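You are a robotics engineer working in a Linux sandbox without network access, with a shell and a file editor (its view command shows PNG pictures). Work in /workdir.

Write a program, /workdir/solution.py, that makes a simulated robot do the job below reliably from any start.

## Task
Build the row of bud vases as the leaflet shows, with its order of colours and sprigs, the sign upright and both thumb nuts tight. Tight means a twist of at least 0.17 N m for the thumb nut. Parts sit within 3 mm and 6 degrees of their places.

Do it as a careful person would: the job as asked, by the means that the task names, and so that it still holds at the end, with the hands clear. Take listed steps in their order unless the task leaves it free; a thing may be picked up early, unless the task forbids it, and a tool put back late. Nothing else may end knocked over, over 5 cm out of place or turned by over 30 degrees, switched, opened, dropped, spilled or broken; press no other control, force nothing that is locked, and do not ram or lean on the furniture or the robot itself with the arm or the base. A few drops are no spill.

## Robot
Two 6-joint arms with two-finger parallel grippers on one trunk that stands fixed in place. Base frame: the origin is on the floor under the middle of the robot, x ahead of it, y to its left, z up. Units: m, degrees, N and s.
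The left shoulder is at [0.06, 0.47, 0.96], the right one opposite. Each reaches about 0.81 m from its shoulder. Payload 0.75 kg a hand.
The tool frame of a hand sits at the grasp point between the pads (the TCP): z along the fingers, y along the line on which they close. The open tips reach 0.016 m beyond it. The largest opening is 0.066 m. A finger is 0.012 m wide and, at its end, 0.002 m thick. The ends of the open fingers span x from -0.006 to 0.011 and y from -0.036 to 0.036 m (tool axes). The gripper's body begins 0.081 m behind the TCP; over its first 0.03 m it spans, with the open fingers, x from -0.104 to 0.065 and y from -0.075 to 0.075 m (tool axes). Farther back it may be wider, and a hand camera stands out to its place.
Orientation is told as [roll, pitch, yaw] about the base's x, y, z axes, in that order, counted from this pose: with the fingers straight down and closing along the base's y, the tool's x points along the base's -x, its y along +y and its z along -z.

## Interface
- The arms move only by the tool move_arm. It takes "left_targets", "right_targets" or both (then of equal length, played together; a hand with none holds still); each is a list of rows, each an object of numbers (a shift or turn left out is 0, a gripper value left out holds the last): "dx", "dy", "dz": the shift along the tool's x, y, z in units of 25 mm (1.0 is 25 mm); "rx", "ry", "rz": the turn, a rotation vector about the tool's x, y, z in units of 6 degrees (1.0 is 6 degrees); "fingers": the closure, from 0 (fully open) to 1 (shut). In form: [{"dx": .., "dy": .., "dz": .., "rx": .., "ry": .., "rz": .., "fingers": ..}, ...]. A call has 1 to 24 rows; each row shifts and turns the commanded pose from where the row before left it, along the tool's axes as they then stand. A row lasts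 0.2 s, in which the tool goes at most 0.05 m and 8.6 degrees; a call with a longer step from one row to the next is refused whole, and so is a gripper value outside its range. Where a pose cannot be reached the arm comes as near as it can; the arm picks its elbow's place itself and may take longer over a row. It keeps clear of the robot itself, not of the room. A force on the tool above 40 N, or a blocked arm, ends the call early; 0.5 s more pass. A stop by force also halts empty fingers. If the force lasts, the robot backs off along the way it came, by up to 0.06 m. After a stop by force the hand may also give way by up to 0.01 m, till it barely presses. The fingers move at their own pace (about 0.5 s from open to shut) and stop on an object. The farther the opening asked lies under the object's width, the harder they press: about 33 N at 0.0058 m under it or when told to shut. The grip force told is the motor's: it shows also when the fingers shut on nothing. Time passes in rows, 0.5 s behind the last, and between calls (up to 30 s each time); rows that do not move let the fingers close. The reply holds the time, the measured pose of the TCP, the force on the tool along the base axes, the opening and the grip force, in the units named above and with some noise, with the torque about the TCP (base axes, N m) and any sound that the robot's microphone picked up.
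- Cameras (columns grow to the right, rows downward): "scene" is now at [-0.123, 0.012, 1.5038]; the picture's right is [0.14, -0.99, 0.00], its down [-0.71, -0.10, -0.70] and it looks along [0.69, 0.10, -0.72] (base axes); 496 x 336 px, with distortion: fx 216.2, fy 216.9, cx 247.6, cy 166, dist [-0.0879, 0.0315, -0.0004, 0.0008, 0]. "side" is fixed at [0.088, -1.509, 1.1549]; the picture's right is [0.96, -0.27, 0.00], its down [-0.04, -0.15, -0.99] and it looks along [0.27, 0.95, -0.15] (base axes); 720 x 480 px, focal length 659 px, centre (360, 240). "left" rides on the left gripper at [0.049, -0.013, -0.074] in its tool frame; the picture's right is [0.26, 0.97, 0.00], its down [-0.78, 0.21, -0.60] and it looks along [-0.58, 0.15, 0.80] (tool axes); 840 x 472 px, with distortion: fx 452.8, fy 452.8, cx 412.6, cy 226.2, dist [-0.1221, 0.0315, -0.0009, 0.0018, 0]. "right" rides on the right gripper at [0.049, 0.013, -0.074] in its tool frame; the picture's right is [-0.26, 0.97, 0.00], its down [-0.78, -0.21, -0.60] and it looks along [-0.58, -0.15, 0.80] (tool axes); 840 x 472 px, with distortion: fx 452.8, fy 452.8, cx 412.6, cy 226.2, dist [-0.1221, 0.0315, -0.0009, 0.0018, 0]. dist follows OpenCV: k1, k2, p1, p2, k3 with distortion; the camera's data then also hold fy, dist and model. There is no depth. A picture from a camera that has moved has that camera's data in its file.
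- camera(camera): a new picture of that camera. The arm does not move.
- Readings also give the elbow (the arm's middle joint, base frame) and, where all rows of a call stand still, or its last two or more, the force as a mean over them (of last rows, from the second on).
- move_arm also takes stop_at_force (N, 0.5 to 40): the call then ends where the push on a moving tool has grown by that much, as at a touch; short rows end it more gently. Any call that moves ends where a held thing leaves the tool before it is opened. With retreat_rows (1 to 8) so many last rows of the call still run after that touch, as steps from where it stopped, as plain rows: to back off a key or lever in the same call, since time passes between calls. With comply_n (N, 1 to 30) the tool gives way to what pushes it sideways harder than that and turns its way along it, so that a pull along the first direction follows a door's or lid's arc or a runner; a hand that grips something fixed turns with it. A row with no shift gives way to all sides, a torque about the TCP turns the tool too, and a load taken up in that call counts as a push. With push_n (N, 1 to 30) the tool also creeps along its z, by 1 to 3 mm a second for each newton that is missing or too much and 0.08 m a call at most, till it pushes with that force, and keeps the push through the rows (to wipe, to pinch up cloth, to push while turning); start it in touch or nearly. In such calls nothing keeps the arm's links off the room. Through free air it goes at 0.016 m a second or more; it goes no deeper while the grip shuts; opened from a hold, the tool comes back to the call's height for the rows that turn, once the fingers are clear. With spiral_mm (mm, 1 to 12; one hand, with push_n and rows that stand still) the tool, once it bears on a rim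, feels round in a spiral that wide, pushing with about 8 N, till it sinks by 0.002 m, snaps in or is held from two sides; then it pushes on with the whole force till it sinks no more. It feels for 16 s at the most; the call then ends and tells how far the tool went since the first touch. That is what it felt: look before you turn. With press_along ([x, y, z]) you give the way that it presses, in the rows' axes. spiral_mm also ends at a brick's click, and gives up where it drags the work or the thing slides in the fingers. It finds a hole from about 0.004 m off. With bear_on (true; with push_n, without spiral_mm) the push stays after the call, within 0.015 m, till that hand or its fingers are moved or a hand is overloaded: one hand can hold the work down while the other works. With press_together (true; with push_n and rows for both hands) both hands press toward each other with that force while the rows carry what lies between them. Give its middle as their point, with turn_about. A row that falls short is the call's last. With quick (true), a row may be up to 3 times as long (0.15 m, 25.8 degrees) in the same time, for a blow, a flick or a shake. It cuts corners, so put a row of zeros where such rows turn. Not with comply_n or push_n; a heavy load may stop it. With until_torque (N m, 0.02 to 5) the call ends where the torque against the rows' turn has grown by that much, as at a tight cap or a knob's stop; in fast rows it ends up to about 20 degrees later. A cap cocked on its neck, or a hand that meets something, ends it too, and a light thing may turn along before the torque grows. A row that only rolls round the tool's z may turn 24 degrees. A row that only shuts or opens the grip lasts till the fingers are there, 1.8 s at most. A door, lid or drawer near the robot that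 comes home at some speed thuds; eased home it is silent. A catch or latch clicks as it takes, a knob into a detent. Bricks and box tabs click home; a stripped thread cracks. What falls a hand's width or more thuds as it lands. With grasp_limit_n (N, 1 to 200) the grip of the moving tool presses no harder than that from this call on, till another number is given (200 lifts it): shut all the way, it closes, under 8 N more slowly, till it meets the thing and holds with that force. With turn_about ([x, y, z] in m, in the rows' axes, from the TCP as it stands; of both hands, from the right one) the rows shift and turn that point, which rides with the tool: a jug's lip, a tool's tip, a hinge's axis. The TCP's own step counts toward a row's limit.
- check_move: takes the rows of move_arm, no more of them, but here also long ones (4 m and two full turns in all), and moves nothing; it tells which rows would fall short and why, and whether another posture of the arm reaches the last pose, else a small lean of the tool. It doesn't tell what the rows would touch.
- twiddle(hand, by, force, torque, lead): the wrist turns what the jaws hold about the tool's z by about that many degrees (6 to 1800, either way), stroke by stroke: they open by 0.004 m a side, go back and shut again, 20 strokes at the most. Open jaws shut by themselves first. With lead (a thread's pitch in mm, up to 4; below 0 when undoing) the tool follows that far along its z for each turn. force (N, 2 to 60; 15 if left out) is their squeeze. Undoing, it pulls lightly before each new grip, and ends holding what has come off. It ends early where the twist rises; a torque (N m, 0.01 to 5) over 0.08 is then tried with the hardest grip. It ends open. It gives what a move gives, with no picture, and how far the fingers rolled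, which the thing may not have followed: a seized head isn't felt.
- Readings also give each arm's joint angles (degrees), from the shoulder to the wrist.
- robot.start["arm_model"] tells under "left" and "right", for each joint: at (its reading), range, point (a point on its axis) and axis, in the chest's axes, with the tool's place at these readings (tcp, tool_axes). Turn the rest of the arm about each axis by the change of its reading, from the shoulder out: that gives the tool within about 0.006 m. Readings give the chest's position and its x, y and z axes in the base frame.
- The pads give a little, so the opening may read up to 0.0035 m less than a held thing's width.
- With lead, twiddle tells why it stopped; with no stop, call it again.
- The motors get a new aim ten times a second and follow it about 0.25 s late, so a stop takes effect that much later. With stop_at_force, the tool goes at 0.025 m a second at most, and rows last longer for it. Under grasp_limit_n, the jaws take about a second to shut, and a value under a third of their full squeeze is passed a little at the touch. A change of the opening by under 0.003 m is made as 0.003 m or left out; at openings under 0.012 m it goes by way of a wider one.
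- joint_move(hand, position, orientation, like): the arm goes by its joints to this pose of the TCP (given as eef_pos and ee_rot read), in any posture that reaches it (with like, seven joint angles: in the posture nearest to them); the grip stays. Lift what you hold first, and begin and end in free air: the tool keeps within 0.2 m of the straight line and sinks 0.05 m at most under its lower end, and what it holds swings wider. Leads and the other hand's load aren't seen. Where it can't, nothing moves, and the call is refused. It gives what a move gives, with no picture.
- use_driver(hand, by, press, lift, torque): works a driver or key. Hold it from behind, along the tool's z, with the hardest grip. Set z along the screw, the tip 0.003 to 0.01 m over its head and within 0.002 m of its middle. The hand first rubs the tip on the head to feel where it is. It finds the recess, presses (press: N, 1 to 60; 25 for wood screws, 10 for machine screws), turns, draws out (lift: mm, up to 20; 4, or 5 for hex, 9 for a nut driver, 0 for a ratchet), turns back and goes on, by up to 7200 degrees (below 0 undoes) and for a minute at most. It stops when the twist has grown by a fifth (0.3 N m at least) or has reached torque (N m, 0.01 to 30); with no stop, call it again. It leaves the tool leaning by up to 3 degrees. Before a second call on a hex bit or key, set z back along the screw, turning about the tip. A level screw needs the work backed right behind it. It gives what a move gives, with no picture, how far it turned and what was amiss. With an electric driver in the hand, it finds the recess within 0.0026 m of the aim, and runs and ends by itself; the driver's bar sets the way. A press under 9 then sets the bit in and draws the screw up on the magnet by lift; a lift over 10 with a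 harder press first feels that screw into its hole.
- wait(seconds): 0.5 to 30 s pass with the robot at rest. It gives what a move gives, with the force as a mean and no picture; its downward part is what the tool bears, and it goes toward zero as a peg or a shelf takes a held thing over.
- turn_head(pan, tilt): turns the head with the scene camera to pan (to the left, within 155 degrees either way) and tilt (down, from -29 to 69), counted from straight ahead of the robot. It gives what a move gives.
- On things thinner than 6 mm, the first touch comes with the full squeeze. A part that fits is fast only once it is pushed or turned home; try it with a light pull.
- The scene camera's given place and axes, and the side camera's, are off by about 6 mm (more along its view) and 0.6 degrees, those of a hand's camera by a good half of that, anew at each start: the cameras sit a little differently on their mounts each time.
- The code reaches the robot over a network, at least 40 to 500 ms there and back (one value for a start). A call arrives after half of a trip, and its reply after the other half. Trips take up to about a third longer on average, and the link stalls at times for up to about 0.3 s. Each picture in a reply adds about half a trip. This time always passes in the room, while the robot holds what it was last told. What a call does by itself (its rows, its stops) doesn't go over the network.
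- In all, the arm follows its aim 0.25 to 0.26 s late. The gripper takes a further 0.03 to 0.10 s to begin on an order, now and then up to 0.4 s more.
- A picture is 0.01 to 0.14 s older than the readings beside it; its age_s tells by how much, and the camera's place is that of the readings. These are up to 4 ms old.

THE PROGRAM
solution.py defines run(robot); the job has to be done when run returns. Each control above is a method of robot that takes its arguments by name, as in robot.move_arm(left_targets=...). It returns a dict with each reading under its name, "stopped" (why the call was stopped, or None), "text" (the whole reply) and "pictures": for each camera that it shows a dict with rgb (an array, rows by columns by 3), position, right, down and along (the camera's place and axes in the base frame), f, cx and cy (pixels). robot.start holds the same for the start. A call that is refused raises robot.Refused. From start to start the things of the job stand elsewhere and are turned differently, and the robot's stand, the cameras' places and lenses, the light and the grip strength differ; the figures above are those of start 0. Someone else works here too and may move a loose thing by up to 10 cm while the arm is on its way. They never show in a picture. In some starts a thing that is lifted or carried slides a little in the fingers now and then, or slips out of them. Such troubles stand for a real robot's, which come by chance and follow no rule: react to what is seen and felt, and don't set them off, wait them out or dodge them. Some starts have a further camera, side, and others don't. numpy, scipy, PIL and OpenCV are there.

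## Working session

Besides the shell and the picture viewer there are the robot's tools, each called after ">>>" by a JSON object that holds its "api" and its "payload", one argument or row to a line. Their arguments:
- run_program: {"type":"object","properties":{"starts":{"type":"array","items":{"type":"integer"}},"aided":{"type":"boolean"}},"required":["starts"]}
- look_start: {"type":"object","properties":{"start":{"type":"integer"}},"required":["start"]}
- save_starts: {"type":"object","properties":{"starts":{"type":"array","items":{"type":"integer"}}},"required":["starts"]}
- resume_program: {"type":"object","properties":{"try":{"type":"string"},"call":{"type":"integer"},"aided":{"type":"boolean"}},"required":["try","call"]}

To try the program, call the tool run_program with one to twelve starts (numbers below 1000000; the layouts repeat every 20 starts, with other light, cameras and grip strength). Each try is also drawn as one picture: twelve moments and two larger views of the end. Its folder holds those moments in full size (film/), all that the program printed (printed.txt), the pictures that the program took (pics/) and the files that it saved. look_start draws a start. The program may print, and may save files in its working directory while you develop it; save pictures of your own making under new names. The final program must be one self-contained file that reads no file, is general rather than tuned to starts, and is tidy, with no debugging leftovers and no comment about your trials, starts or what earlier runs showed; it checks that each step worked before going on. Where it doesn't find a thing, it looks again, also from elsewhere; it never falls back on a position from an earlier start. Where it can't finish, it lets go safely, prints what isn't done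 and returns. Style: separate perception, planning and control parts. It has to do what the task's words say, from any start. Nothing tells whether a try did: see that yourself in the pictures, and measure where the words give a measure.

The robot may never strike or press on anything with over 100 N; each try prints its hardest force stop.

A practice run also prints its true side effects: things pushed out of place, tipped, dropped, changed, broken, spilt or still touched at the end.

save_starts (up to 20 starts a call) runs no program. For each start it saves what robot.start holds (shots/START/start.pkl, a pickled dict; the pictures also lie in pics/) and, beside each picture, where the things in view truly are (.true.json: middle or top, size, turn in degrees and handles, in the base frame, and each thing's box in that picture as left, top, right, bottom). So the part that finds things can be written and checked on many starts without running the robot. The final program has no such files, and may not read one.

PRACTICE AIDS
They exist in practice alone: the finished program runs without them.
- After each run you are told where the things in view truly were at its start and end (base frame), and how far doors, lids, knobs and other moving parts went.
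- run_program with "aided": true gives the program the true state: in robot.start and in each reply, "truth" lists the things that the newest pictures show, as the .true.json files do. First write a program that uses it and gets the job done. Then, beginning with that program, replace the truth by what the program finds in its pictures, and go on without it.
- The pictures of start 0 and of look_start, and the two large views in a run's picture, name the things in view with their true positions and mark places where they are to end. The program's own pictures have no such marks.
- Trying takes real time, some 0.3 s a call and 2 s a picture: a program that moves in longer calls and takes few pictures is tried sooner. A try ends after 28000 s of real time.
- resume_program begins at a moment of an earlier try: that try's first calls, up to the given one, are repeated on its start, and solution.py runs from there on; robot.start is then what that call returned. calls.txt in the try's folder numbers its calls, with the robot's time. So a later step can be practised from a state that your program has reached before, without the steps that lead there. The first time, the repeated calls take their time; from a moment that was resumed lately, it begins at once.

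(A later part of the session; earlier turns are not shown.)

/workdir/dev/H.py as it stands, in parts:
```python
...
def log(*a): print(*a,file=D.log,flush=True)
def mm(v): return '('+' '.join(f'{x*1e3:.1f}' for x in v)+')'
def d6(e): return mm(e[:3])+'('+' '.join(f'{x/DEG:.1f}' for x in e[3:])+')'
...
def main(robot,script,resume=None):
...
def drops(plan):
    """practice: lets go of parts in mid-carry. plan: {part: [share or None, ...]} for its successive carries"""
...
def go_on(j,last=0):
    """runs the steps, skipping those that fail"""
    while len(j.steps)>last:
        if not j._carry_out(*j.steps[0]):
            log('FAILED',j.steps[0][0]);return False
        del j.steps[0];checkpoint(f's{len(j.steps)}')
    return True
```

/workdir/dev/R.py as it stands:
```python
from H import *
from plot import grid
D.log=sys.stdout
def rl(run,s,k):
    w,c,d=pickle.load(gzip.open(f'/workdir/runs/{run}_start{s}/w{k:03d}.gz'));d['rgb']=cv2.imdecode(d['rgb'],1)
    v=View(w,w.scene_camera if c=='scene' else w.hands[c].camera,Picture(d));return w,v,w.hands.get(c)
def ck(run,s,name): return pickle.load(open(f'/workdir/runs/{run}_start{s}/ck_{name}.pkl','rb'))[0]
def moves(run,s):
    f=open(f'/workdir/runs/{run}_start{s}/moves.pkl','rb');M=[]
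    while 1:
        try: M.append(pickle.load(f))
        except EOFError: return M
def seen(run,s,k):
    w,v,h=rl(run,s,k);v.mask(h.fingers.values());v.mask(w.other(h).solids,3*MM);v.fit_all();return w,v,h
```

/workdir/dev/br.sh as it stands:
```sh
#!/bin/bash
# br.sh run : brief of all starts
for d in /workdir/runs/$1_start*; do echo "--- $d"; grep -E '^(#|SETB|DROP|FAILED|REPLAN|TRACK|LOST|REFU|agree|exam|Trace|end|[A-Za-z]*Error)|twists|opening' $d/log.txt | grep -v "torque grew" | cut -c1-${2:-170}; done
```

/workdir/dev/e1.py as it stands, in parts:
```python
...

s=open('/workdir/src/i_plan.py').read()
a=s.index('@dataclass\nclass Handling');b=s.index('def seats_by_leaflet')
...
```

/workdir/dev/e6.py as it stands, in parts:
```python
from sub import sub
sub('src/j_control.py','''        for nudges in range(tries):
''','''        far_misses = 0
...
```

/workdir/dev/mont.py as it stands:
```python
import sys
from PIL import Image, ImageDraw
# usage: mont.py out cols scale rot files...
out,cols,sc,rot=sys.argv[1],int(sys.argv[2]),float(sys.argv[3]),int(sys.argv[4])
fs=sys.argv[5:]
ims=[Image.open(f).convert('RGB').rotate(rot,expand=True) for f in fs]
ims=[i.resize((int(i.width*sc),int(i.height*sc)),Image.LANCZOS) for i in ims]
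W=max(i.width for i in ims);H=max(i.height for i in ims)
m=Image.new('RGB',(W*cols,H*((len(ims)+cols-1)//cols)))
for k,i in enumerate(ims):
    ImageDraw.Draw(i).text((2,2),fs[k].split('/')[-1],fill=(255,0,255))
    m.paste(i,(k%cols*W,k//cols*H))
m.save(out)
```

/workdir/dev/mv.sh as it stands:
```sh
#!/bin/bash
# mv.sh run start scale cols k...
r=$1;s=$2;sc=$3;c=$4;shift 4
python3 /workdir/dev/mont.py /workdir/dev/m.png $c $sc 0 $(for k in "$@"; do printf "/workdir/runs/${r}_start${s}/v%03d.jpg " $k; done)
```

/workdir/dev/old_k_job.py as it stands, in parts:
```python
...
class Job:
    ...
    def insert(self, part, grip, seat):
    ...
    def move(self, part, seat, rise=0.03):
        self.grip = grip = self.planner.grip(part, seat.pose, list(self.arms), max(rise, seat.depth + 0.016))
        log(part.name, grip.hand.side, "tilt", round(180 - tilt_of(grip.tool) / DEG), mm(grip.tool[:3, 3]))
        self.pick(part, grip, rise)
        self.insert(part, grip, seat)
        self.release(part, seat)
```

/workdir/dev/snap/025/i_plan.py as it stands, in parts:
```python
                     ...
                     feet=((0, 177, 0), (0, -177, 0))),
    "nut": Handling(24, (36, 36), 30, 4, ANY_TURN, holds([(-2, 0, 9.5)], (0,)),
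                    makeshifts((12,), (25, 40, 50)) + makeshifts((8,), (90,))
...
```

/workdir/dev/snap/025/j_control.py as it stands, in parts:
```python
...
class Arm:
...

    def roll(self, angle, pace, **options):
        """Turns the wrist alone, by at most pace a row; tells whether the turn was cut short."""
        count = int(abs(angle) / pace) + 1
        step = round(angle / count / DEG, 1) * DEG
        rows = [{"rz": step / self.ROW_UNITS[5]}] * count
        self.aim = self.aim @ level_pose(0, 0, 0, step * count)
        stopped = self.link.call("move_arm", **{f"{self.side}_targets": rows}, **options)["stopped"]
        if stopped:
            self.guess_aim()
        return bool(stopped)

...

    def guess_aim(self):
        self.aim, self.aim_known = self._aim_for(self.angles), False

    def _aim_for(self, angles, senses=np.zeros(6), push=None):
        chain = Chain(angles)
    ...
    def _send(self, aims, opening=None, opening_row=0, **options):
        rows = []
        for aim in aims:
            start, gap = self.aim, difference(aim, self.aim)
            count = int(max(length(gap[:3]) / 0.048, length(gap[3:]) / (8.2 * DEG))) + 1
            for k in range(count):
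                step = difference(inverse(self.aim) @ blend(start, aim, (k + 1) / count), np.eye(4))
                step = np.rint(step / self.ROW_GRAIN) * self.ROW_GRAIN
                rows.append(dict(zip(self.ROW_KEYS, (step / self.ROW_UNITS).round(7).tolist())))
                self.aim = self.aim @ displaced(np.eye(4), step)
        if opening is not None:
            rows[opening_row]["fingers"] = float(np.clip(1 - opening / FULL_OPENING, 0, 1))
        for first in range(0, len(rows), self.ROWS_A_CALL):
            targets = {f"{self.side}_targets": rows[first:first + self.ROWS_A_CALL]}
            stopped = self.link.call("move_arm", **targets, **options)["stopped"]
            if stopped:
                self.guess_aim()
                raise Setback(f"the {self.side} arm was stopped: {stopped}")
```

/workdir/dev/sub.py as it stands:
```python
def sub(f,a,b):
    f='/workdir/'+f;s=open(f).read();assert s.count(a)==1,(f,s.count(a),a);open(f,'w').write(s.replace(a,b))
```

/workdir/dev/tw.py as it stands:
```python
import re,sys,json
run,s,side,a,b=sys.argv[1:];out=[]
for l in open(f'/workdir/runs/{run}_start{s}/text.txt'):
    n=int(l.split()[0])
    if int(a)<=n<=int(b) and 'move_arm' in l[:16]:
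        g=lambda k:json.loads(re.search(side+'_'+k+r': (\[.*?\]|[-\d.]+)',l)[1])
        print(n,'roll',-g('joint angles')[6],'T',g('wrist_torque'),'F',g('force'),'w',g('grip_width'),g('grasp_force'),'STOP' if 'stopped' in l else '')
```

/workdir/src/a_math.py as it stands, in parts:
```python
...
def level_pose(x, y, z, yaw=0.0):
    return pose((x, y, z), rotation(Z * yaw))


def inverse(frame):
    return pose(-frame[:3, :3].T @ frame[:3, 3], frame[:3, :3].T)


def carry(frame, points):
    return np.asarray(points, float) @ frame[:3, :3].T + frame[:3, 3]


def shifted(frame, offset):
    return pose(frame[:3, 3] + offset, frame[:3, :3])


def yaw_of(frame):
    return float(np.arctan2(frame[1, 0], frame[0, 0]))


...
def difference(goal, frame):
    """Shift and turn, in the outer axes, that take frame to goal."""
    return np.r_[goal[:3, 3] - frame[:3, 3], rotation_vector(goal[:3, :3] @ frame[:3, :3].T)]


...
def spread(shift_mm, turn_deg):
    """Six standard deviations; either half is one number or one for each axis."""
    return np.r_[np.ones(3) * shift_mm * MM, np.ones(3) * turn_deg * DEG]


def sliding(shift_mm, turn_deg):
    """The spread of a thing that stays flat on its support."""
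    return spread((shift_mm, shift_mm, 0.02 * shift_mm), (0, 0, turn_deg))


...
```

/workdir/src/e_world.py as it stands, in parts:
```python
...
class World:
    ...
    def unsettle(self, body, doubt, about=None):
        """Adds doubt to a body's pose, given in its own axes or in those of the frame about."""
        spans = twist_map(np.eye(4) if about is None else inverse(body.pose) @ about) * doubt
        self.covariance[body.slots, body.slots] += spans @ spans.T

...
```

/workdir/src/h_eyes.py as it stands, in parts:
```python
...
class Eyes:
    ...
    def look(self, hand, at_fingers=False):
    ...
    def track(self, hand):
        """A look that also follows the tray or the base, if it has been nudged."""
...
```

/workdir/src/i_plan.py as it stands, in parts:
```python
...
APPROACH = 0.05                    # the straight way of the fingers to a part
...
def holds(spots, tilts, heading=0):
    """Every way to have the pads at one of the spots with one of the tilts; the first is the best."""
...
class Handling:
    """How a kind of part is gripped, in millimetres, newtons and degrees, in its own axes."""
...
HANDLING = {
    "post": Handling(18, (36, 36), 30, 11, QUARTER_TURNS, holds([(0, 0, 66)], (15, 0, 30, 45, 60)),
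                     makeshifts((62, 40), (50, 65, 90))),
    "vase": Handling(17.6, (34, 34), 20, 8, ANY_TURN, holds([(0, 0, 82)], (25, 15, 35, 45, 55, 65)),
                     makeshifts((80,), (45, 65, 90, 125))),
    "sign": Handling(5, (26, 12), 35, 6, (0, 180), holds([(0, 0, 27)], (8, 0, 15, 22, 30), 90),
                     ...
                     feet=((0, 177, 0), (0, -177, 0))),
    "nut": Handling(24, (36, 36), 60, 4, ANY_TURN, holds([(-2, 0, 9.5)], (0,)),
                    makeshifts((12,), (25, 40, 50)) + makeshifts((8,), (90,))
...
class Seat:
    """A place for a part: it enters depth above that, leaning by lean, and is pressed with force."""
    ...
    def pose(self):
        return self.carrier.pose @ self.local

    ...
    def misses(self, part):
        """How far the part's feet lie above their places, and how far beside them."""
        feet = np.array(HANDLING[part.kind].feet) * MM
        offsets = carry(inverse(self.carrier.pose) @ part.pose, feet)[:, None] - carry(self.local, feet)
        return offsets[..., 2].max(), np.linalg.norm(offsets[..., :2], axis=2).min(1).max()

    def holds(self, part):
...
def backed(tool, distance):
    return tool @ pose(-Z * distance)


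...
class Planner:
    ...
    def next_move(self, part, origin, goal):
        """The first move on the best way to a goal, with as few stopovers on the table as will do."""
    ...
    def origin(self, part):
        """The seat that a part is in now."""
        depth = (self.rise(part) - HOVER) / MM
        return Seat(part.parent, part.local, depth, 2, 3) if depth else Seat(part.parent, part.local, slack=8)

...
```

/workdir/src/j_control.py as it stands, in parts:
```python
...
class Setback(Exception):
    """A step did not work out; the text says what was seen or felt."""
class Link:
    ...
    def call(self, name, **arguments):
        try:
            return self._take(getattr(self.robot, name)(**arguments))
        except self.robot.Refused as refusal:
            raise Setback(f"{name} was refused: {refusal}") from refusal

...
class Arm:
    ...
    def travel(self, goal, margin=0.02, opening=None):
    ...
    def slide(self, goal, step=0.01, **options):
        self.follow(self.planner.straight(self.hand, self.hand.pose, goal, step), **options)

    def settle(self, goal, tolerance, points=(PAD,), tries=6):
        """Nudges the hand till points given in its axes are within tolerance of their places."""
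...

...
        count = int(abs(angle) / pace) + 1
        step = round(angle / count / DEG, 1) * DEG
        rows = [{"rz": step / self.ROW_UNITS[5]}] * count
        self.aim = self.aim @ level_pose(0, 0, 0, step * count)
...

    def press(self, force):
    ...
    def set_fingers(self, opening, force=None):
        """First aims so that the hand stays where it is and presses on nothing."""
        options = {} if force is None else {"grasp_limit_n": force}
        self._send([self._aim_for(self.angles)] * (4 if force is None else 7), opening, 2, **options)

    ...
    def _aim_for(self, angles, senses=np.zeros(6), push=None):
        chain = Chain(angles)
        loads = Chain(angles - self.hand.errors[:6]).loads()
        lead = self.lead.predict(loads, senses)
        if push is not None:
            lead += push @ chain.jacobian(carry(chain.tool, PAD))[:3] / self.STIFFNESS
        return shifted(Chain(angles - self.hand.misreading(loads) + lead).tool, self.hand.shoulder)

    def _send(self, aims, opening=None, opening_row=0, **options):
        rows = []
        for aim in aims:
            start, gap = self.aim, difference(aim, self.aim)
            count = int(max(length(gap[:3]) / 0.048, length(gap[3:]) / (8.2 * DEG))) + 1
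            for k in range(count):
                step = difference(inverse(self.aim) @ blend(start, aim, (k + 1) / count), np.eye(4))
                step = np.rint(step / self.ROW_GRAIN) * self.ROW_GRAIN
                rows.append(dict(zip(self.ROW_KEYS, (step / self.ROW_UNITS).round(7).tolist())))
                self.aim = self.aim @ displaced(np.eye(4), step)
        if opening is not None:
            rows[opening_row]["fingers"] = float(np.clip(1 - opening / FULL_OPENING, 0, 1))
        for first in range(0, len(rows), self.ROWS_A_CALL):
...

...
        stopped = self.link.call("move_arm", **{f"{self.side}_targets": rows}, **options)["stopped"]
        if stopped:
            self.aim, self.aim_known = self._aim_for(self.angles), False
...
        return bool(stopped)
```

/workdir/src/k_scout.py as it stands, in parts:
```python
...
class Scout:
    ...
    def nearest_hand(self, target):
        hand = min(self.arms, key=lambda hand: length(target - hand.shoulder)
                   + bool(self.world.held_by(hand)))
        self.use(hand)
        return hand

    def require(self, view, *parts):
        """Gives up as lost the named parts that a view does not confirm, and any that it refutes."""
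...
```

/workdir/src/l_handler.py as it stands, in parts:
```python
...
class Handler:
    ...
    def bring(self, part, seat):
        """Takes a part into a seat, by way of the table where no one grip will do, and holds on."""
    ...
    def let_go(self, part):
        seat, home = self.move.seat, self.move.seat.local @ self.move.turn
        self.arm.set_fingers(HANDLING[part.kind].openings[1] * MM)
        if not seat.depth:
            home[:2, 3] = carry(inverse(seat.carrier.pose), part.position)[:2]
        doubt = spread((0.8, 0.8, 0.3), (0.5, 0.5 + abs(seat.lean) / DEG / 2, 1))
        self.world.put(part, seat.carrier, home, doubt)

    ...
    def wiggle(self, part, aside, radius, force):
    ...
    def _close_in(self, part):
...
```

```bash
cd /workdir; cat > src/m_nuts.py <<'E'
# =====================================================================================
# Skills: running a thumb nut down its stud
# =====================================================================================

class NutTurner:
    SWING = 165 * DEG  # of the wrist, to either side
    OPENING = HANDLING["nut"].openings[0] * MM
    # In N m, all above the 0.17 that count as tight. The fingers may slip before the first ones.
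    TWISTS = (0.26, 0.24, 0.22, 0.2, 0.2, 0.18, 0.18)

    def __init__(self, handler, nut, home):
        self.handler, self.scout, self.world = handler, handler.scout, handler.world
        self.nut, self.post, self.home = nut, home.carrier, home
        self.stud = Seat(self.post, shifted(home.local, Z * NUT_TRAVEL * MM), 1.5, 2)
        self.arm = None

    def start(self):
        """Sets the nut on the stud and gives it the first few turns."""
        if self.nut.parent is self.post:
            self._approach()
        else:
            self.handler.bring(self.nut, self.stud)
            self.arm = self.handler.arm
            self.handler.wiggle(self.nut, 0, 1.3 * MM, 2)
            log("   on stud", mm(self.stud.misses(self.nut)))
            self._run_down()
            self.handler.let_go(self.nut)
        for _ in range(3):
            self._stroke(-self.SWING, self._run_down)
        if self._withdraw() > NUT_TRAVEL * MM - MM:
            raise Setback("the nut has not taken the thread")

    def tighten(self):
        self._approach()
        twist = 0
        if any(self._stroke(-self.SWING, self._run_down) for _ in range(8)):
            twist = next((twist for twist, start in zip(self.TWISTS, itertools.cycle((-10, -25, 5)))
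                          if self._stroke(start * DEG, partial(self._twist_to, twist))), 0)
        gap = self._withdraw()
        if not twist or gap > 2.8 * MM:
            raise Setback(f"the nut is not tight, and is seen {gap / MM:.1f} mm above the rail")
        print(f"a nut is tight: it took {twist} N m")

    def _approach(self):
        hand = self.scout.nearest_hand(self.nut.position)
        self.arm, outward = self.scout.arms[hand], self.nut.position - hand.shoulder
        heading = np.arctan2(outward[1], outward[0])
        self.arm.travel(backed(self._tool(heading), APPROACH), opening=self.OPENING)
        self.scout.require(self._look(), self.nut)
        self.arm.slide(self._tool(heading))

    def _withdraw(self):
        """Leaves the nut, and tells how far it is from its home."""
        hand = self.arm.hand
        self.arm.roll(-hand.readings[5], 23.5 * DEG)
        self._look()
        self.arm.slide(backed(hand.pose, APPROACH))
        self.scout.require(self.scout.eyes.look(hand), self.nut)
        log("   gap", mm(self.home.misses(self.nut)))
        return self.home.misses(self.nut)[0]

    def _tool(self, heading):
        foot = self.nut.middle - self.nut.shape.middle
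        return level_pose(*foot, heading) @ HANDLING["nut"].holds[0].tool

    def _look(self):
        world = self.world
        world.unsettle(self.nut, spread((0.1, 0.1, 1), 0))
        world.unsettle(self.post, spread((0.3, 0.3, 0), 0.3))
        world.unsettle(world.rail, sliding(1, 0.3))
        world.unsettle(world.base, sliding(0.5, 0.1))
        return self.scout.eyes.track(self.arm.hand)

    def _stroke(self, start, turn):
        """Takes a new grip with the wrist at start, makes a turn, and tells what that found."""
        arm, hand, handling = self.arm, self.arm.hand, HANDLING["nut"]
        arm.roll(start - hand.readings[5], 23.5 * DEG)
        self.scout.require(self._look())
        arm.settle(self._tool(yaw_of(hand.pose) + np.pi), 0.8 * MM)
        arm.set_fingers(0, handling.force)
        log("   stroke", mm(self.home.misses(self.nut)), mm(carry(inverse(hand.pose), self.nut.position)), hand.opening, "rail", d6(difference(self.world.rail.local, np.eye(4))))
        try:
            if abs(hand.opening / MM - handling.width + 1) > 3.5:
                raise Setback("the fingers did not close on the nut")
            return turn()
        finally:
            arm.set_fingers(self.OPENING)

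    def _run_down(self):
        """Turns slowly to the end of the wrist's swing; tells whether the nut came to its seat."""
        while (rest := self.SWING - self.arm.hand.readings[5]) > 10 * DEG:
            if self.arm.roll(min(rest, 112 * DEG), 4.8 * DEG, 0.1) or self.arm.twist > 0.3:
                return True
        return False

    def _twist_to(self, twist):
        """A short turn, as slipping fingers walk off the nut; tells whether the twist was reached."""
        reached = self.arm.roll(14 * DEG, 2 * DEG, twist)
        self.arm.roll(7 * DEG, 4 * DEG)
        log("      twists", twist, reached, round(self.arm.twist, 2), self.arm.hand.opening)
        return reached and self.arm.twist > twist
E
cd dev; python3 - <<'E'
from sub import sub
sub('src/i_plan.py','"nut": Handling(24, (36, 36), 30,','"nut": Handling(24, (36, 36), 60,')
sub('src/j_control.py','''    def roll(self, angle, pace, **options):
        """Turns the wrist alone, by at most pace a row; tells whether the turn was cut short."""
''','''    def roll(self, angle, pace, torque=None):
        """Turns the wrist alone, by at most pace a row; tells whether the torque ended the turn."""
        options = {} if torque is None else {"until_torque": torque}
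''')
sub('src/j_control.py','''        stopped = self.link.call("move_arm", **{f"{self.side}_targets": rows}, **options)["stopped"]
        if stopped:
            self.guess_aim()
        return bool(stopped)
''','''        return self._play(rows, **options)
''')
sub('src/j_control.py','''            targets = {f"{self.side}_targets": rows[first:first + self.ROWS_A_CALL]}
            stopped = self.link.call("move_arm", **targets, **options)["stopped"]
            if stopped:
                self.guess_aim()
                raise Setback(f"the {self.side} arm was stopped: {stopped}")
''','''            self._play(rows[first:first + self.ROWS_A_CALL], **options)

    def _play(self, rows, **options):
        """Tells whether the torque asked for ended the rows; any other stop is a setback."""
        stopped = self.link.call("move_arm", **{f"{self.side}_targets": rows}, **options)["stopped"]
        if stopped:
            self.aim, self.aim_known = self._aim_for(self.angles), False
            if "torque grew" not in stopped:
                raise Setback(stopped.split(";")[0])
        return bool(stopped)
''')
sub('src/j_control.py','''    def guess_aim(self):
        self.aim, self.aim_known = self._aim_for(self.angles), False

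''','')
E
cd ..; cat > solution.py <<'E'
import sys; sys.path.insert(0,'/workdir/dev')
from H import *
def script(j):
    w=j.world;h=j.handler;R=j.scout.link.readings
    for nut in w.nuts[::-1]:
        t=NutTurner(h,nut,j.seats[nut])
        for rep in range(2):
            t._approach();arm=t.arm
            def undo():
                s=arm.roll(-8*DEG,1*DEG,.15);U=[]
                for k in range(12): arm.roll(-3*DEG,3.1*DEG);U.append(int(-arm.twist*100))
                log('EX undo',s,*U)
            t._stroke(10*DEG,undo);t._withdraw()
            try: t.tighten()
            except Setback as e: log('EX',e)
    part=w.sprigs[0];h.origin=h.planner.origin(part);h.move=h.planner.next_move(part,h.origin,j.seats[part]);h._close_in(part);arm=h.arm
    def series(name,cases):
        out=[]
        for asked,limit in cases:
            try: arm.set_fingers(.014);arm.set_fingers(asked*MM,limit)
            except Setback: out.append('X')
            out.append(f"{asked}/{limit}: {R['right_grip_width']*1e3:.1f},{R['right_grasp_force']}")
        log(name,' | '.join(out))
    arm.set_fingers(.014);arm.slide(part.pose@h.move.tool);arm.settle(part.pose@h.move.tool,.9*MM)
    series('EX stem',[(a,l) for l in (200,8) for a in (2.5,2.5,1.8,1.8,1.8,1.2)]+[(0,6),(0,6),(0,7),(0,7)])
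    arm.set_fingers(.014);arm.slide(backed(arm.hand.pose,APPROACH))
    Job.ATTEMPTS=5;drops({w.sprigs[0]:[.5],w.sprigs[1]:[.4],w.sprigs[3]:[.5],w.sprigs[4]:[.7],w.sprigs[5]:[.45]});go_on(j)
def run(robot): main(robot,script,('025','s7'))
E
```

```text
(no output)
```

>>> {"api": "resume_program", "payload": {
  "try": "025_start4",
  "call": 595
}}

```text
start 4: the program ran to its end; ended at 1358 s after 26 calls; force stops 0; side effects: none; picture: runs/028_start4/film.png
truly, at the start (base frame, m): vase stand base middle [0.457, 0.022, 0.761], turned -90.0 degrees; square post middle [0.492, -0.243, 0.799], turned -90.0 degrees; square post middle [0.492, -0.323, 0.799], turned -90.0 degrees; red bud vase middle [0.582, 0.277, 0.796], turned -90.0 degrees; money plant sprig middle [0.656, -0.235, 0.835], turned -90.0 degrees; orange bud vase middle [0.497, 0.277, 0.796], turned -40.0 degrees; yellow silk flower middle [0.58, -0.231, 0.824], turned -90.0 degrees; white bud vase middle [0.582, 0.342, 0.796], turned 10.0 degrees; money plant sprig middle [0.656, -0.295, 0.835], turned -90.0 degrees; green bud vase middle [0.497, 0.407, 0.796], turned 60.0 degrees; yellow silk flower middle [0.58, -0.291, 0.824], turned -90.0 degrees; blue bud vase middle [0.582, 0.407, 0.796], turned 110.0 degrees; money plant sprig middle [0.656, -0.355, 0.835], turned -90.0 degrees; purple bud vase middle [0.497, 0.342, 0.796], turned 160.0 degrees; yellow silk flower middle [0.58, -0.351, 0.824], turned -90.0 degrees; neck rail middle [0.587, 0.022, 0.768], turned -90.0 degrees
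truly, at the end (base frame, m): vase stand base middle [0.456, 0.022, 0.761], turned -90.0 degrees; square post middle [0.468, 0.199, 0.805], turned 88.0 degrees; square post middle [0.468, -0.155, 0.805], turned -92.0 degrees; red bud vase middle [0.468, 0.157, 0.811], turned -138.0 degrees; money plant sprig middle [0.656, -0.235, 0.835], turned -90.0 degrees; orange bud vase middle [0.468, 0.103, 0.811], turned -72.0 degrees; yellow silk flower middle [0.579, -0.23, 0.824], turned -90.0 degrees; white bud vase middle [0.468, 0.049, 0.811], turned -36.0 degrees; green bud vase middle [0.468, -0.004, 0.811], turned 52.0 degrees; yellow silk flower middle [0.579, -0.29, 0.824], turned -90.0 degrees; blue bud vase middle [0.467, -0.059, 0.811], turned 97.0 degrees; money plant sprig middle [0.656, -0.355, 0.835], turned -90.0 degrees; purple bud vase middle [0.467, -0.113, 0.811], turned -171.0 degrees; yellow silk flower middle [0.579, -0.35, 0.824], turned -90.0 degrees; neck rail middle [0.469, 0.021, 0.843], turned -90.0 degrees; name sign middle [0.425, 0.022, 0.779], turned -90.0 degrees
EXC
```

```bash
cd /workdir; sed -i 's/SETB|DROP/EX|SETB|DROP/' dev/br.sh; dev/br.sh 028 330; grep stroke runs/028_start4/log.txt | awk 'NR%3==0' | cut -c10-120
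```

```text
--- /workdir/runs/028_start4
#620 move_arm stopped in row 1 (right hand): the held thing left the tool; the commanded pose is now the measured one {}
Traceback (most recent call last):
end call 621 t 1357.9
workdir/src/m_nuts.py", line 85, in _stroke
```

```bash
cd /workdir; python3 dev/tw.py 028 4 right 606 621; echo; n=$(tail -1 runs/027_start4/text.txt | cut -d' ' -f1); python3 dev/tw.py 027 4 right $((n-5)) $n; grep -c "held thing" runs/02[245]_start*/log.txt | grep -v ":0"
```

```text
606 roll -9.1 T [0.07, -0.11, 0.09] F [-9.1, -7.8, 0.3] w 0.0361 0.1 
607 roll -9.1 T [-0.21, 0.06, 0.01] F [6.5, 5.4, -0.2] w 0.0223 31.0 
608 roll -2.9 T [0.03, -0.17, 0.21] F [-1.3, -1.1, 0.9] w 0.0223 31.0 STOP
609 roll -1.3 T [-0.05, 0.18, -0.41] F [9.1, 7.6, 3.3] w 0.0224 31.3 
610 roll 1.8 T [0.04, -0.16, -0.35] F [1.2, 1.6, 0.4] w 0.0225 31.1 
611 roll 4.8 T [-0.1, 0.18, -0.41] F [9.2, 7.3, 2.0] w 0.0225 31.1 
612 roll 7.5 T [0.2, -0.01, -0.36] F [2.3, 2.5, 0.1] w 0.0225 31.1 
613 roll 11.3 T [0.1, 0.03, -0.12] F [5.8, 4.7, 2.1] w 0.0224 31.4 
614 roll 13.8 T [0.09, -0.01, -0.24] F [3.5, 1.6, 0.9] w 0.0221 31.3 
615 roll 16.8 T [0.08, -0.04, -0.19] F [-0.6, -1.5, -0.2] w 0.0218 30.4 
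616 roll 20.1 T [-0.2, 0.12, -0.13] F [8.6, 6.4, 2.6] w 0.0216 31.1 
617 roll 23.0 T [-0.19, 0.14, -0.23] F [8.4, 5.8, 4.6] w 0.0213 30.8 
618 roll 26.3 T [0.02, 0.02, -0.06] F [-3.5, -4.6, 1.6] w 0.0202 31.3 
619 roll 28.8 T [0.16, -0.04, -0.25] F [-5.1, -5.2, 1.4] w 0.02 31.3 
620 roll 32.1 T [0.02, -0.11, -0.02] F [-2.6, -2.0, 0.6] w 0.0 23.1 STOP
621 roll 32.1 T [-0.06, 0.03, 0.02] F [-2.4, -2.1, 0.1] w 0.036 0.1 

828 roll 10.9 T [-0.14, 0.04, -0.04] F [5.5, 4.1, 0.7] w 0.0361 0.1 
829 roll 10.9 T [0.1, -0.01, 0.04] F [-9.0, -7.6, 0.6] w 0.0221 30.8 
830 roll -46.2 T [0.02, -0.11, -0.21] F [-6.1, -4.3, -0.1] w 0.0221 30.5 STOP
831 roll -46.2 T [-0.08, 0.19, -0.06] F [1.6, 2.4, 0.9] w 0.0221 30.9 
832 roll -86.2 T [0.22, -0.16, 0.18] F [-8.9, -6.3, -0.5] w 0.0214 30.6 
833 roll -86.3 T [0.03, 0.03, 0.02] F [-1.6, 1.6, 1.0] w 0.0 23.7 STOP
runs/022_start9/log.txt:2
runs/024_start10/log.txt:2
runs/024_start16/log.txt:2
runs/025_start11/log.txt:2
```

```bash
cd /workdir; python3 - <<'E'
import sys;sys.path.insert(0,'dev')
from sub import sub
sub('src/m_nuts.py','roll(14 * DEG, 2 * DEG, twist)','roll(13 * DEG, 2 * DEG, twist)')
sub('src/m_nuts.py','roll(7 * DEG, 4 * DEG)','roll(5 * DEG, 3 * DEG)')
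sub('solution.py','''                s=arm.roll(-8*DEG,1*DEG,.15);U=[]
                for k in range(12): arm.roll(-3*DEG,3.1*DEG);U.append(int(-arm.twist*100))
                log('EX undo',s,*U)
            t._stroke(10*DEG,undo);t._withdraw()''','''                U=[]
                for k in range(5): arm.roll(-3*DEG,3.1*DEG);U.append(int(-arm.twist*100))
                log('EX undo',*U);return max(U)<22
            any(t._stroke(a*DEG,undo) for a in (10,25,-5,10,25,-5));t._withdraw()''')
E
```

```text
(no output)
```

>>> {"api": "resume_program", "payload": {
  "try": "025_start4",
  "call": 595
}}

```text
start 4: the program ran to its end; ended at 2212 s after 556 calls; force stops 0; side effects: none; picture: runs/029_start4/film.png
truly, at the start (base frame, m): vase stand base middle [0.457, 0.022, 0.761], turned -90.0 degrees; square post middle [0.492, -0.243, 0.799], turned -90.0 degrees; square post middle [0.492, -0.323, 0.799], turned -90.0 degrees; red bud vase middle [0.582, 0.277, 0.796], turned -90.0 degrees; money plant sprig middle [0.656, -0.235, 0.835], turned -90.0 degrees; orange bud vase middle [0.497, 0.277, 0.796], turned -40.0 degrees; yellow silk flower middle [0.58, -0.231, 0.824], turned -90.0 degrees; white bud vase middle [0.582, 0.342, 0.796], turned 10.0 degrees; money plant sprig middle [0.656, -0.295, 0.835], turned -90.0 degrees; green bud vase middle [0.497, 0.407, 0.796], turned 60.0 degrees; yellow silk flower middle [0.58, -0.291, 0.824], turned -90.0 degrees; blue bud vase middle [0.582, 0.407, 0.796], turned 110.0 degrees; money plant sprig middle [0.656, -0.355, 0.835], turned -90.0 degrees; purple bud vase middle [0.497, 0.342, 0.796], turned 160.0 degrees; yellow silk flower middle [0.58, -0.351, 0.824],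 turned -90.0 degrees; neck rail middle [0.587, 0.022, 0.768], turned -90.0 degrees
truly, at the end (base frame, m): vase stand base middle [0.456, 0.021, 0.761], turned -90.0 degrees; square post middle [0.468, 0.198, 0.805], turned 88.0 degrees; square post middle [0.467, -0.156, 0.805], turned -92.0 degrees; red bud vase middle [0.468, 0.157, 0.811], turned -138.0 degrees; money plant sprig middle [0.657, -0.235, 0.835], turned -89.0 degrees; orange bud vase middle [0.468, 0.102, 0.811], turned -72.0 degrees; yellow silk flower middle [0.579, -0.23, 0.824], turned -90.0 degrees; white bud vase middle [0.468, 0.049, 0.811], turned -36.0 degrees; green bud vase middle [0.468, -0.005, 0.811], turned 52.0 degrees; yellow silk flower middle [0.579, -0.29, 0.824], turned -90.0 degrees; blue bud vase middle [0.467, -0.06, 0.811], turned 97.0 degrees; money plant sprig middle [0.612, -0.042, 0.757], turned -171.0 degrees; purple bud vase middle [0.467, -0.113, 0.811], turned -171.0 degrees; yellow silk flower middle [0.579, -0.35, 0.824], turned -90.0 degrees; neck rail middle [0.467, 0.02, 0.843], turned -90.0 degrees; name sign middle [0.425, 0.021, 0.779], turned -90.0 degrees
a nut is tight: it took 0.22 N m
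a nut is tight: it took 0.22 N m
a nut is tight: it took 0.2 N m
a nut is tight: it took 0.18 N m
place the money plant sprig: dropped for practice
place the money plant sprig: there is no way to grip the money plant sprig
place the money plant sprig: there is no way to grip the money plant sprig
place the money plant sprig: there is no way to grip the money plant sprig
place the money plant sprig: there is no way to grip the money plant sprig
```

```bash
cd /workdir; dev/br.sh 029 330; grep stroke runs/029_start4/log.txt | awk 'NR%5==0' | cut -c10-120
```

```text
--- /workdir/runs/029_start4
EX undo 28 33 37 41 33
EX undo 13 21 23 29 27
EX undo 44 41 33 37 25
EX undo 24 35 38 30 30
EX undo 23 28 22 16 14
EX undo 19 16 12 14 13
      twists 0.26 False 0.36 0.0221
      twists 0.24 False 0.22 0.0228
      twists 0.22 True 0.33 0.0225
EX undo 31 34 29 21 17
EX undo 23 14 16 15 10
EX undo 16 9 14 14 15
      twists 0.26 False 0.35 0.0221
      twists 0.24 False 0.19 0.0228
      twists 0.22 True 0.58 0.0223
EX undo 24 19 19 16 16
EX undo 18 19 12 19 16
      twists 0.26 False 0.4 0.0228
      twists 0.24 False 0.34 0.0223
      twists 0.22 False 0.28 0.023
      twists 0.2 True 0.41 0.0224
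EX undo 30 28 19 26 21
EX undo 41 39 30 26 27
EX undo 24 30 34 44 32
EX undo 27 25 21 27 17
EX undo 27 18 22 18 10
EX undo 23 12 17 16 15
      twists 0.26 False 0.34 0.0227
      twists 0.24 False 0.34 0.0221
      twists 0.22 False 0.23 0.023
      twists 0.2 False 0.4 0.0228
      twists 0.2 False 0.36 0.0221
      twists 0.18 True 0.39 0.0231
TRACK tray (534.2 13.9 749.1)(0.0 0.0 -0.1) 0.7047645486335662
#1020 move_arm stopped in row 4 (right hand): the held thing left the tool; the commanded pose is now the measured one {}
#1022 move_arm stopped in row 5 (right hand): the held thing left the tool; the commanded pose is now the measured one {}
EX stem X | 2.5/200: 12.5,0.0 | X | 2.5/200: 2.2,31.2 | 1.8/200: 2.7,0.0 | 1.8/200: 1.3,0.1 | 1.8/200: 2.5,0.0 | 1.2/200: 0.0,24.7 | 2.5/8: 2.0,0.0 | 2.5/8: 2.0,0.1 | 1.8/8: 2.0,0.1 | 1.8/8: 2.0,0.2 | 1.8/8: 2.0,0.0 | 1.2/8: 0.0,5.7 | 0/6: 0.0,5.5 | 0/6: 0.0,2.3 | 0/7: 0.0,4.7 | 0/7: 0.0,4.2
DROP money plant sprig (595.0 -157.6 929.2)
#1071 move_arm None {'heard': 'thud'}
SETBACK place the money plant sprig dropped for practice 1072
examined money plant sprig (633.8 -121.2 752.7)(-74.7 58.5 83.1) [(101, 0.8, 0.57), (104, 0.81, 0.65), (109, 0.79, 0.59)]
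SETBACK place the money plant sprig there is no way to grip the money plant sprig 1094
examined money plant sprig (633.1 -120.3 752.9)(-74.8 59.0 82.6) [(99, 0.8, 0.57), (104, 0.8, 0.64), (109, 0.78, 0.6)]
SETBACK place the money plant sprig there is no way to grip the money plant sprig 1113
examined money plant sprig (634.8 -118.3 753.0)(-75.0 59.3 82.4) [(98, 0.79, 0.58), (103, 0.79, 0.64), (99, 0.8, 0.58)]
SETBACK place the money plant sprig there is no way to grip the money plant sprig 1132
examined money plant sprig (640.1 -116.5 752.8)(-75.2 59.4 82.4) [(98, 0.8, 0.58), (102, 0.81, 0.63), (99, 0.8, 0.6)]
SETBACK place the money plant sprig there is no way to grip the money plant sprig 1151
FAILED place the money plant sprig
end call 1151 t 2211.9
 (0.9 0.6) (1.1 0.5 20.7) 0.023 rail (12.7 -0.4 88.8)(0.0 0.2 -0.2)
 (1.3 0.6) (0.1 0.4 18.8) 0.0221 rail (12.0 -0.9 88.8)(0.0 0.2 -0.2)
 (0.9 0.5) (2.3 1.0 19.9) 0.023 rail (11.7 -1.0 88.8)(0.0 0.3 -0.2)
 (0.9 0.3) (-0.0 0.4 19.7) 0.023 rail (11.9 -1.4 88.8)(0.0 0.3 -0.4)
 (0.8 0.5) (-0.8 -0.3 19.1) 0.023 rail (11.8 -1.0 88.8)(0.0 0.3 -0.5)
 (0.8 0.6) (0.3 -0.5 20.5) 0.0231 rail (11.5 -1.4 88.8)(0.0 0.3 -0.7)
 (0.8 0.6) (0.7 -0.5 19.9) 0.0221 rail (11.6 -0.9 88.8)(0.0 0.3 -0.5)
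```

```bash
cd /workdir; grep -n "EX undo\|^#.*torque\|twists" runs/029_start4/log.txt | cut -c1-60 | sed 's/move_arm stopped in//' | tr '\n' ';' | tr -s ' '; echo; n=$(grep -A8 "EX undo 18 19 12" runs/029_start4/log.txt | grep -o "^#[0-9]*" | head -1 | tr -d '#'); python3 dev/tw.py 029 4 left $((n-28)) $((n+2)) | awk '{print $1,$3,$7,$(NF-1),$NF}' | tr '\n' '|'
```

```text
4:EX undo 28 33 37 41 33;7:EX undo 13 21 23 29 27;10:EX undo 44 41 33 37 25;13:EX undo 24 35 38 30 30;16:EX undo 23 28 22 16 14;19:EX undo 19 16 12 14 13;26:#680 row 9 (right hand): the torque g;29: twists 0.26 False 0.36 0.0221;32: twists 0.24 False 0.22 0.0228;35:#701 row 7 (right hand): the torque g;36: twists 0.22 True 0.33 0.0225;43:EX undo 31 34 29 21 17;46:EX undo 23 14 16 15 10;49:EX undo 16 9 14 14 15;56:#755 row 9 (right hand): the torque g;59: twists 0.26 False 0.35 0.0221;62: twists 0.24 False 0.19 0.0228;65:#780 row 4 (right hand): the torque g;66: twists 0.22 True 0.58 0.0223;73:EX undo 24 19 19 16 16;76:EX undo 18 19 12 19 16;83:#826 row 8 (left hand): the torque gr;86: twists 0.26 False 0.4 0.0228;89: twists 0.24 False 0.34 0.0223;92: twists 0.22 False 0.28 0.023;95:#868 row 4 (left hand): the torque gr;96: twists 0.2 True 0.41 0.0224;103:EX undo 30 28 19 26 21;106:EX undo 41 39 30 26 27;109:EX undo 24 30 34 44 32;112:EX undo 27 25 21 27 17;115:EX undo 27 18 22 18 10;118:EX undo 23 12 17 16 15;125:#951 row 7 (left hand): the torque g;128: twists 0.26 False 0.34 0.0227;131: twists 0.24 False 0.34 0.0221;134: twists 0.22 False 0.23 0.023;137: twists 0.2 False 0.4 0.0228;140: twists 0.2 False 0.36 0.0221;143:#997 row 4 (left hand): the torque g;144: twists 0.18 True 0.39 0.0231;
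798 7.1 -0.24] 0.0231 31.2|799 4.0 -0.19] 0.0231 30.7|800 0.8 -0.19] 0.0231 30.6|801 -1.9 -0.16] 0.0231 30.8|802 -5.2 -0.16] 0.0231 30.8|803 -5.3 0.04] 0.0361 0.1|804 24.4 0.15] 0.0361 0.1|806 24.6 -0.06] 0.0228 31.0|807 22.1 -0.19] 0.0228 31.4|808 19.0 -0.2] 0.0228 31.3|809 16.0 -0.12] 0.0228 30.8|810 12.9 -0.19] 0.0228 31.2|811 10.2 -0.17] 0.0228 30.7|812 10.2 0.02] 0.0358 0.0|813 0.7 -0.13] 0.0358 0.1|815 0.5 0.1] 0.0358 0.1|817 -1.0 -0.09] 0.0358 0.1|819 -1.1 -0.07] 0.0358 0.2|820 -164.2 -0.12] 0.0358 0.1|822 -164.5 -0.01] 0.0358 0.0|823 -164.5 0.11] 0.0358 0.2|824 -164.5 0.12] 0.0358 0.1|825 -164.5 -0.05] 0.023 30.7|826 -130.8 -0.31] 31.1 STOP|827 -131.6 -0.04] 0.036 0.1|828 -10.6 0.13] 0.036 0.1|
```

```bash
cd /workdir; grep -n -B3 -A14 "^TRACK" runs/029_start4/log.txt | cut -c1-200 | grep -v "EX stem"; k=$(grep -B1 "^TRACK" runs/029_start4/log.txt | head -1 | sed 's/ *v\([0-9]*\).*/\1/'); dev/mv.sh 029 4 0.85 2 $k $((k+1)); cd dev; python3 - <<E
from R import *
for k in (139,150,160,170,180,190,$k,$k+1,$k+3,$k+9):
    w,v,h=rl('029',4,k);print(k,mm(w.tray.position),mm(w.base.local[:3,3]),*[f"{mm(h.parent.position-h.shoulder)}{np.round(h.errors[:6]/DEG,1)}" for h in w.hands.values()])
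E
```

```text
146-  v199 #1003 l 
147-   gap (0.6 0.4)
148-  v200 #1010 r flowe:69,12,14 flowe:62,16,12 flowe:58,3,20
149:TRACK tray (534.2 13.9 749.1)(0.0 0.0 -0.1) 0.7047645486335662
150-#1020 move_arm stopped in row 4 (right hand): the held thing left the tool; the commanded pose is now the measured one {}
151-#1022 move_arm stopped in row 5 (right hand): the held thing left the tool; the commanded pose is now the measured one {}
153-money plant sprig right tilt 60 (0.0 0.0 108.0) (648.2 -361.7 749.0) 
154-  v201 #1055 r base:34,26,23
155-  v202 #1059 r base:51,44,14
156-  v203 #1066 r base:48,39,7
157-   hold 0.0034 (-0.9 0.9 -0.7)(-0.4 0.2 -1.1) sprig:65,80,73 vase:16,58,39
158-  v204 #1068 r 
159-   hold 0.0034 (-1.0 0.9 -0.6)(-0.3 0.1 -1.3) sprig:65,80,78 vase:7,76,54
160-DROP money plant sprig (595.0 -157.6 929.2)
161-#1071 move_arm None {'heard': 'thud'}
162-SETBACK place the money plant sprig dropped for practice 1072
163-== x1072 call 1072 t 1977.0
139 (536.0 19.4 749.3) (-80.6 -0.3 -0.0) (-3.1 2.2 -0.9)[ 1.2 -0.2 -0.4 -4.1 -0.6  0.8] (1.9 -2.0 0.2)[-0.3  0.3 -0.1  0.4  1.  -1.7]
150 (536.0 19.4 749.2) (-80.4 -0.0 -0.0) (-3.1 2.2 -0.9)[ 1.2 -0.2 -0.4 -4.1 -0.6  0.8] (1.9 -2.0 0.1)[-0.3  0.3 -0.1  0.4  1.  -1.7]
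160 (536.1 19.4 749.1) (-80.7 -0.2 0.0) (-3.1 2.2 -1.0)[ 1.2 -0.2 -0.4 -4.1 -0.6  0.8] (2.0 -2.0 0.0)[-0.3  0.3 -0.1  0.4  1.  -1.7]
170 (536.0 19.5 749.0) (-80.7 -0.3 -0.0) (-3.2 2.2 -1.1)[ 1.2 -0.2 -0.4 -4.1 -0.6  0.8] (2.0 -2.0 -0.1)[-0.2  0.3 -0.1  0.4  1.  -1.7]
180 (535.9 19.6 748.9) (-80.5 -0.3 -0.1) (-3.4 2.3 -1.2)[ 1.2 -0.2 -0.4 -4.1 -0.6  0.8] (2.0 -2.0 -0.2)[-0.2  0.3 -0.1  0.4  1.  -1.7]
190 (535.7 19.7 748.8) (-80.4 -0.5 -0.1) (-3.6 2.3 -1.3)[ 1.2 -0.2 -0.4 -4.1 -0.6  0.8] (1.9 -2.0 -0.3)[-0.2  0.3 -0.1  0.4  1.  -1.7]
200 (535.7 19.8 748.8) (-80.5 -0.6 -0.1) (-3.7 2.3 -1.3)[ 1.2 -0.2 -0.4 -4.1 -0.6  0.8] (1.9 -1.9 -0.3)[-0.2  0.3 -0.1  0.4  1.  -1.7]
201 (534.2 13.9 749.1) (-80.6 -0.6 -0.1) (-3.8 2.1 -0.9)[ 1.2 -0.2 -0.4 -4.1 -0.6  0.8] (1.7 -2.0 -0.3)[-0.2  0.2 -0.1  0.4  1.  -1.7]
203 (534.8 15.4 749.2) (-80.3 -0.6 -0.1) (-3.7 2.0 -0.8)[ 1.2 -0.2 -0.4 -4.1 -0.6  0.8] (1.9 -2.1 -0.2)[-0.2  0.2 -0.1  0.4  1.  -1.7]
209 (534.8 15.9 749.1) (-80.4 -0.3 -0.1) (-4.1 1.9 -0.9)[ 1.2 -0.2 -0.4 -4.1 -0.6  0.8] (2.0 -2.2 -0.3)[-0.2  0.2 -0.1  0.4  1.  -1.7]
```

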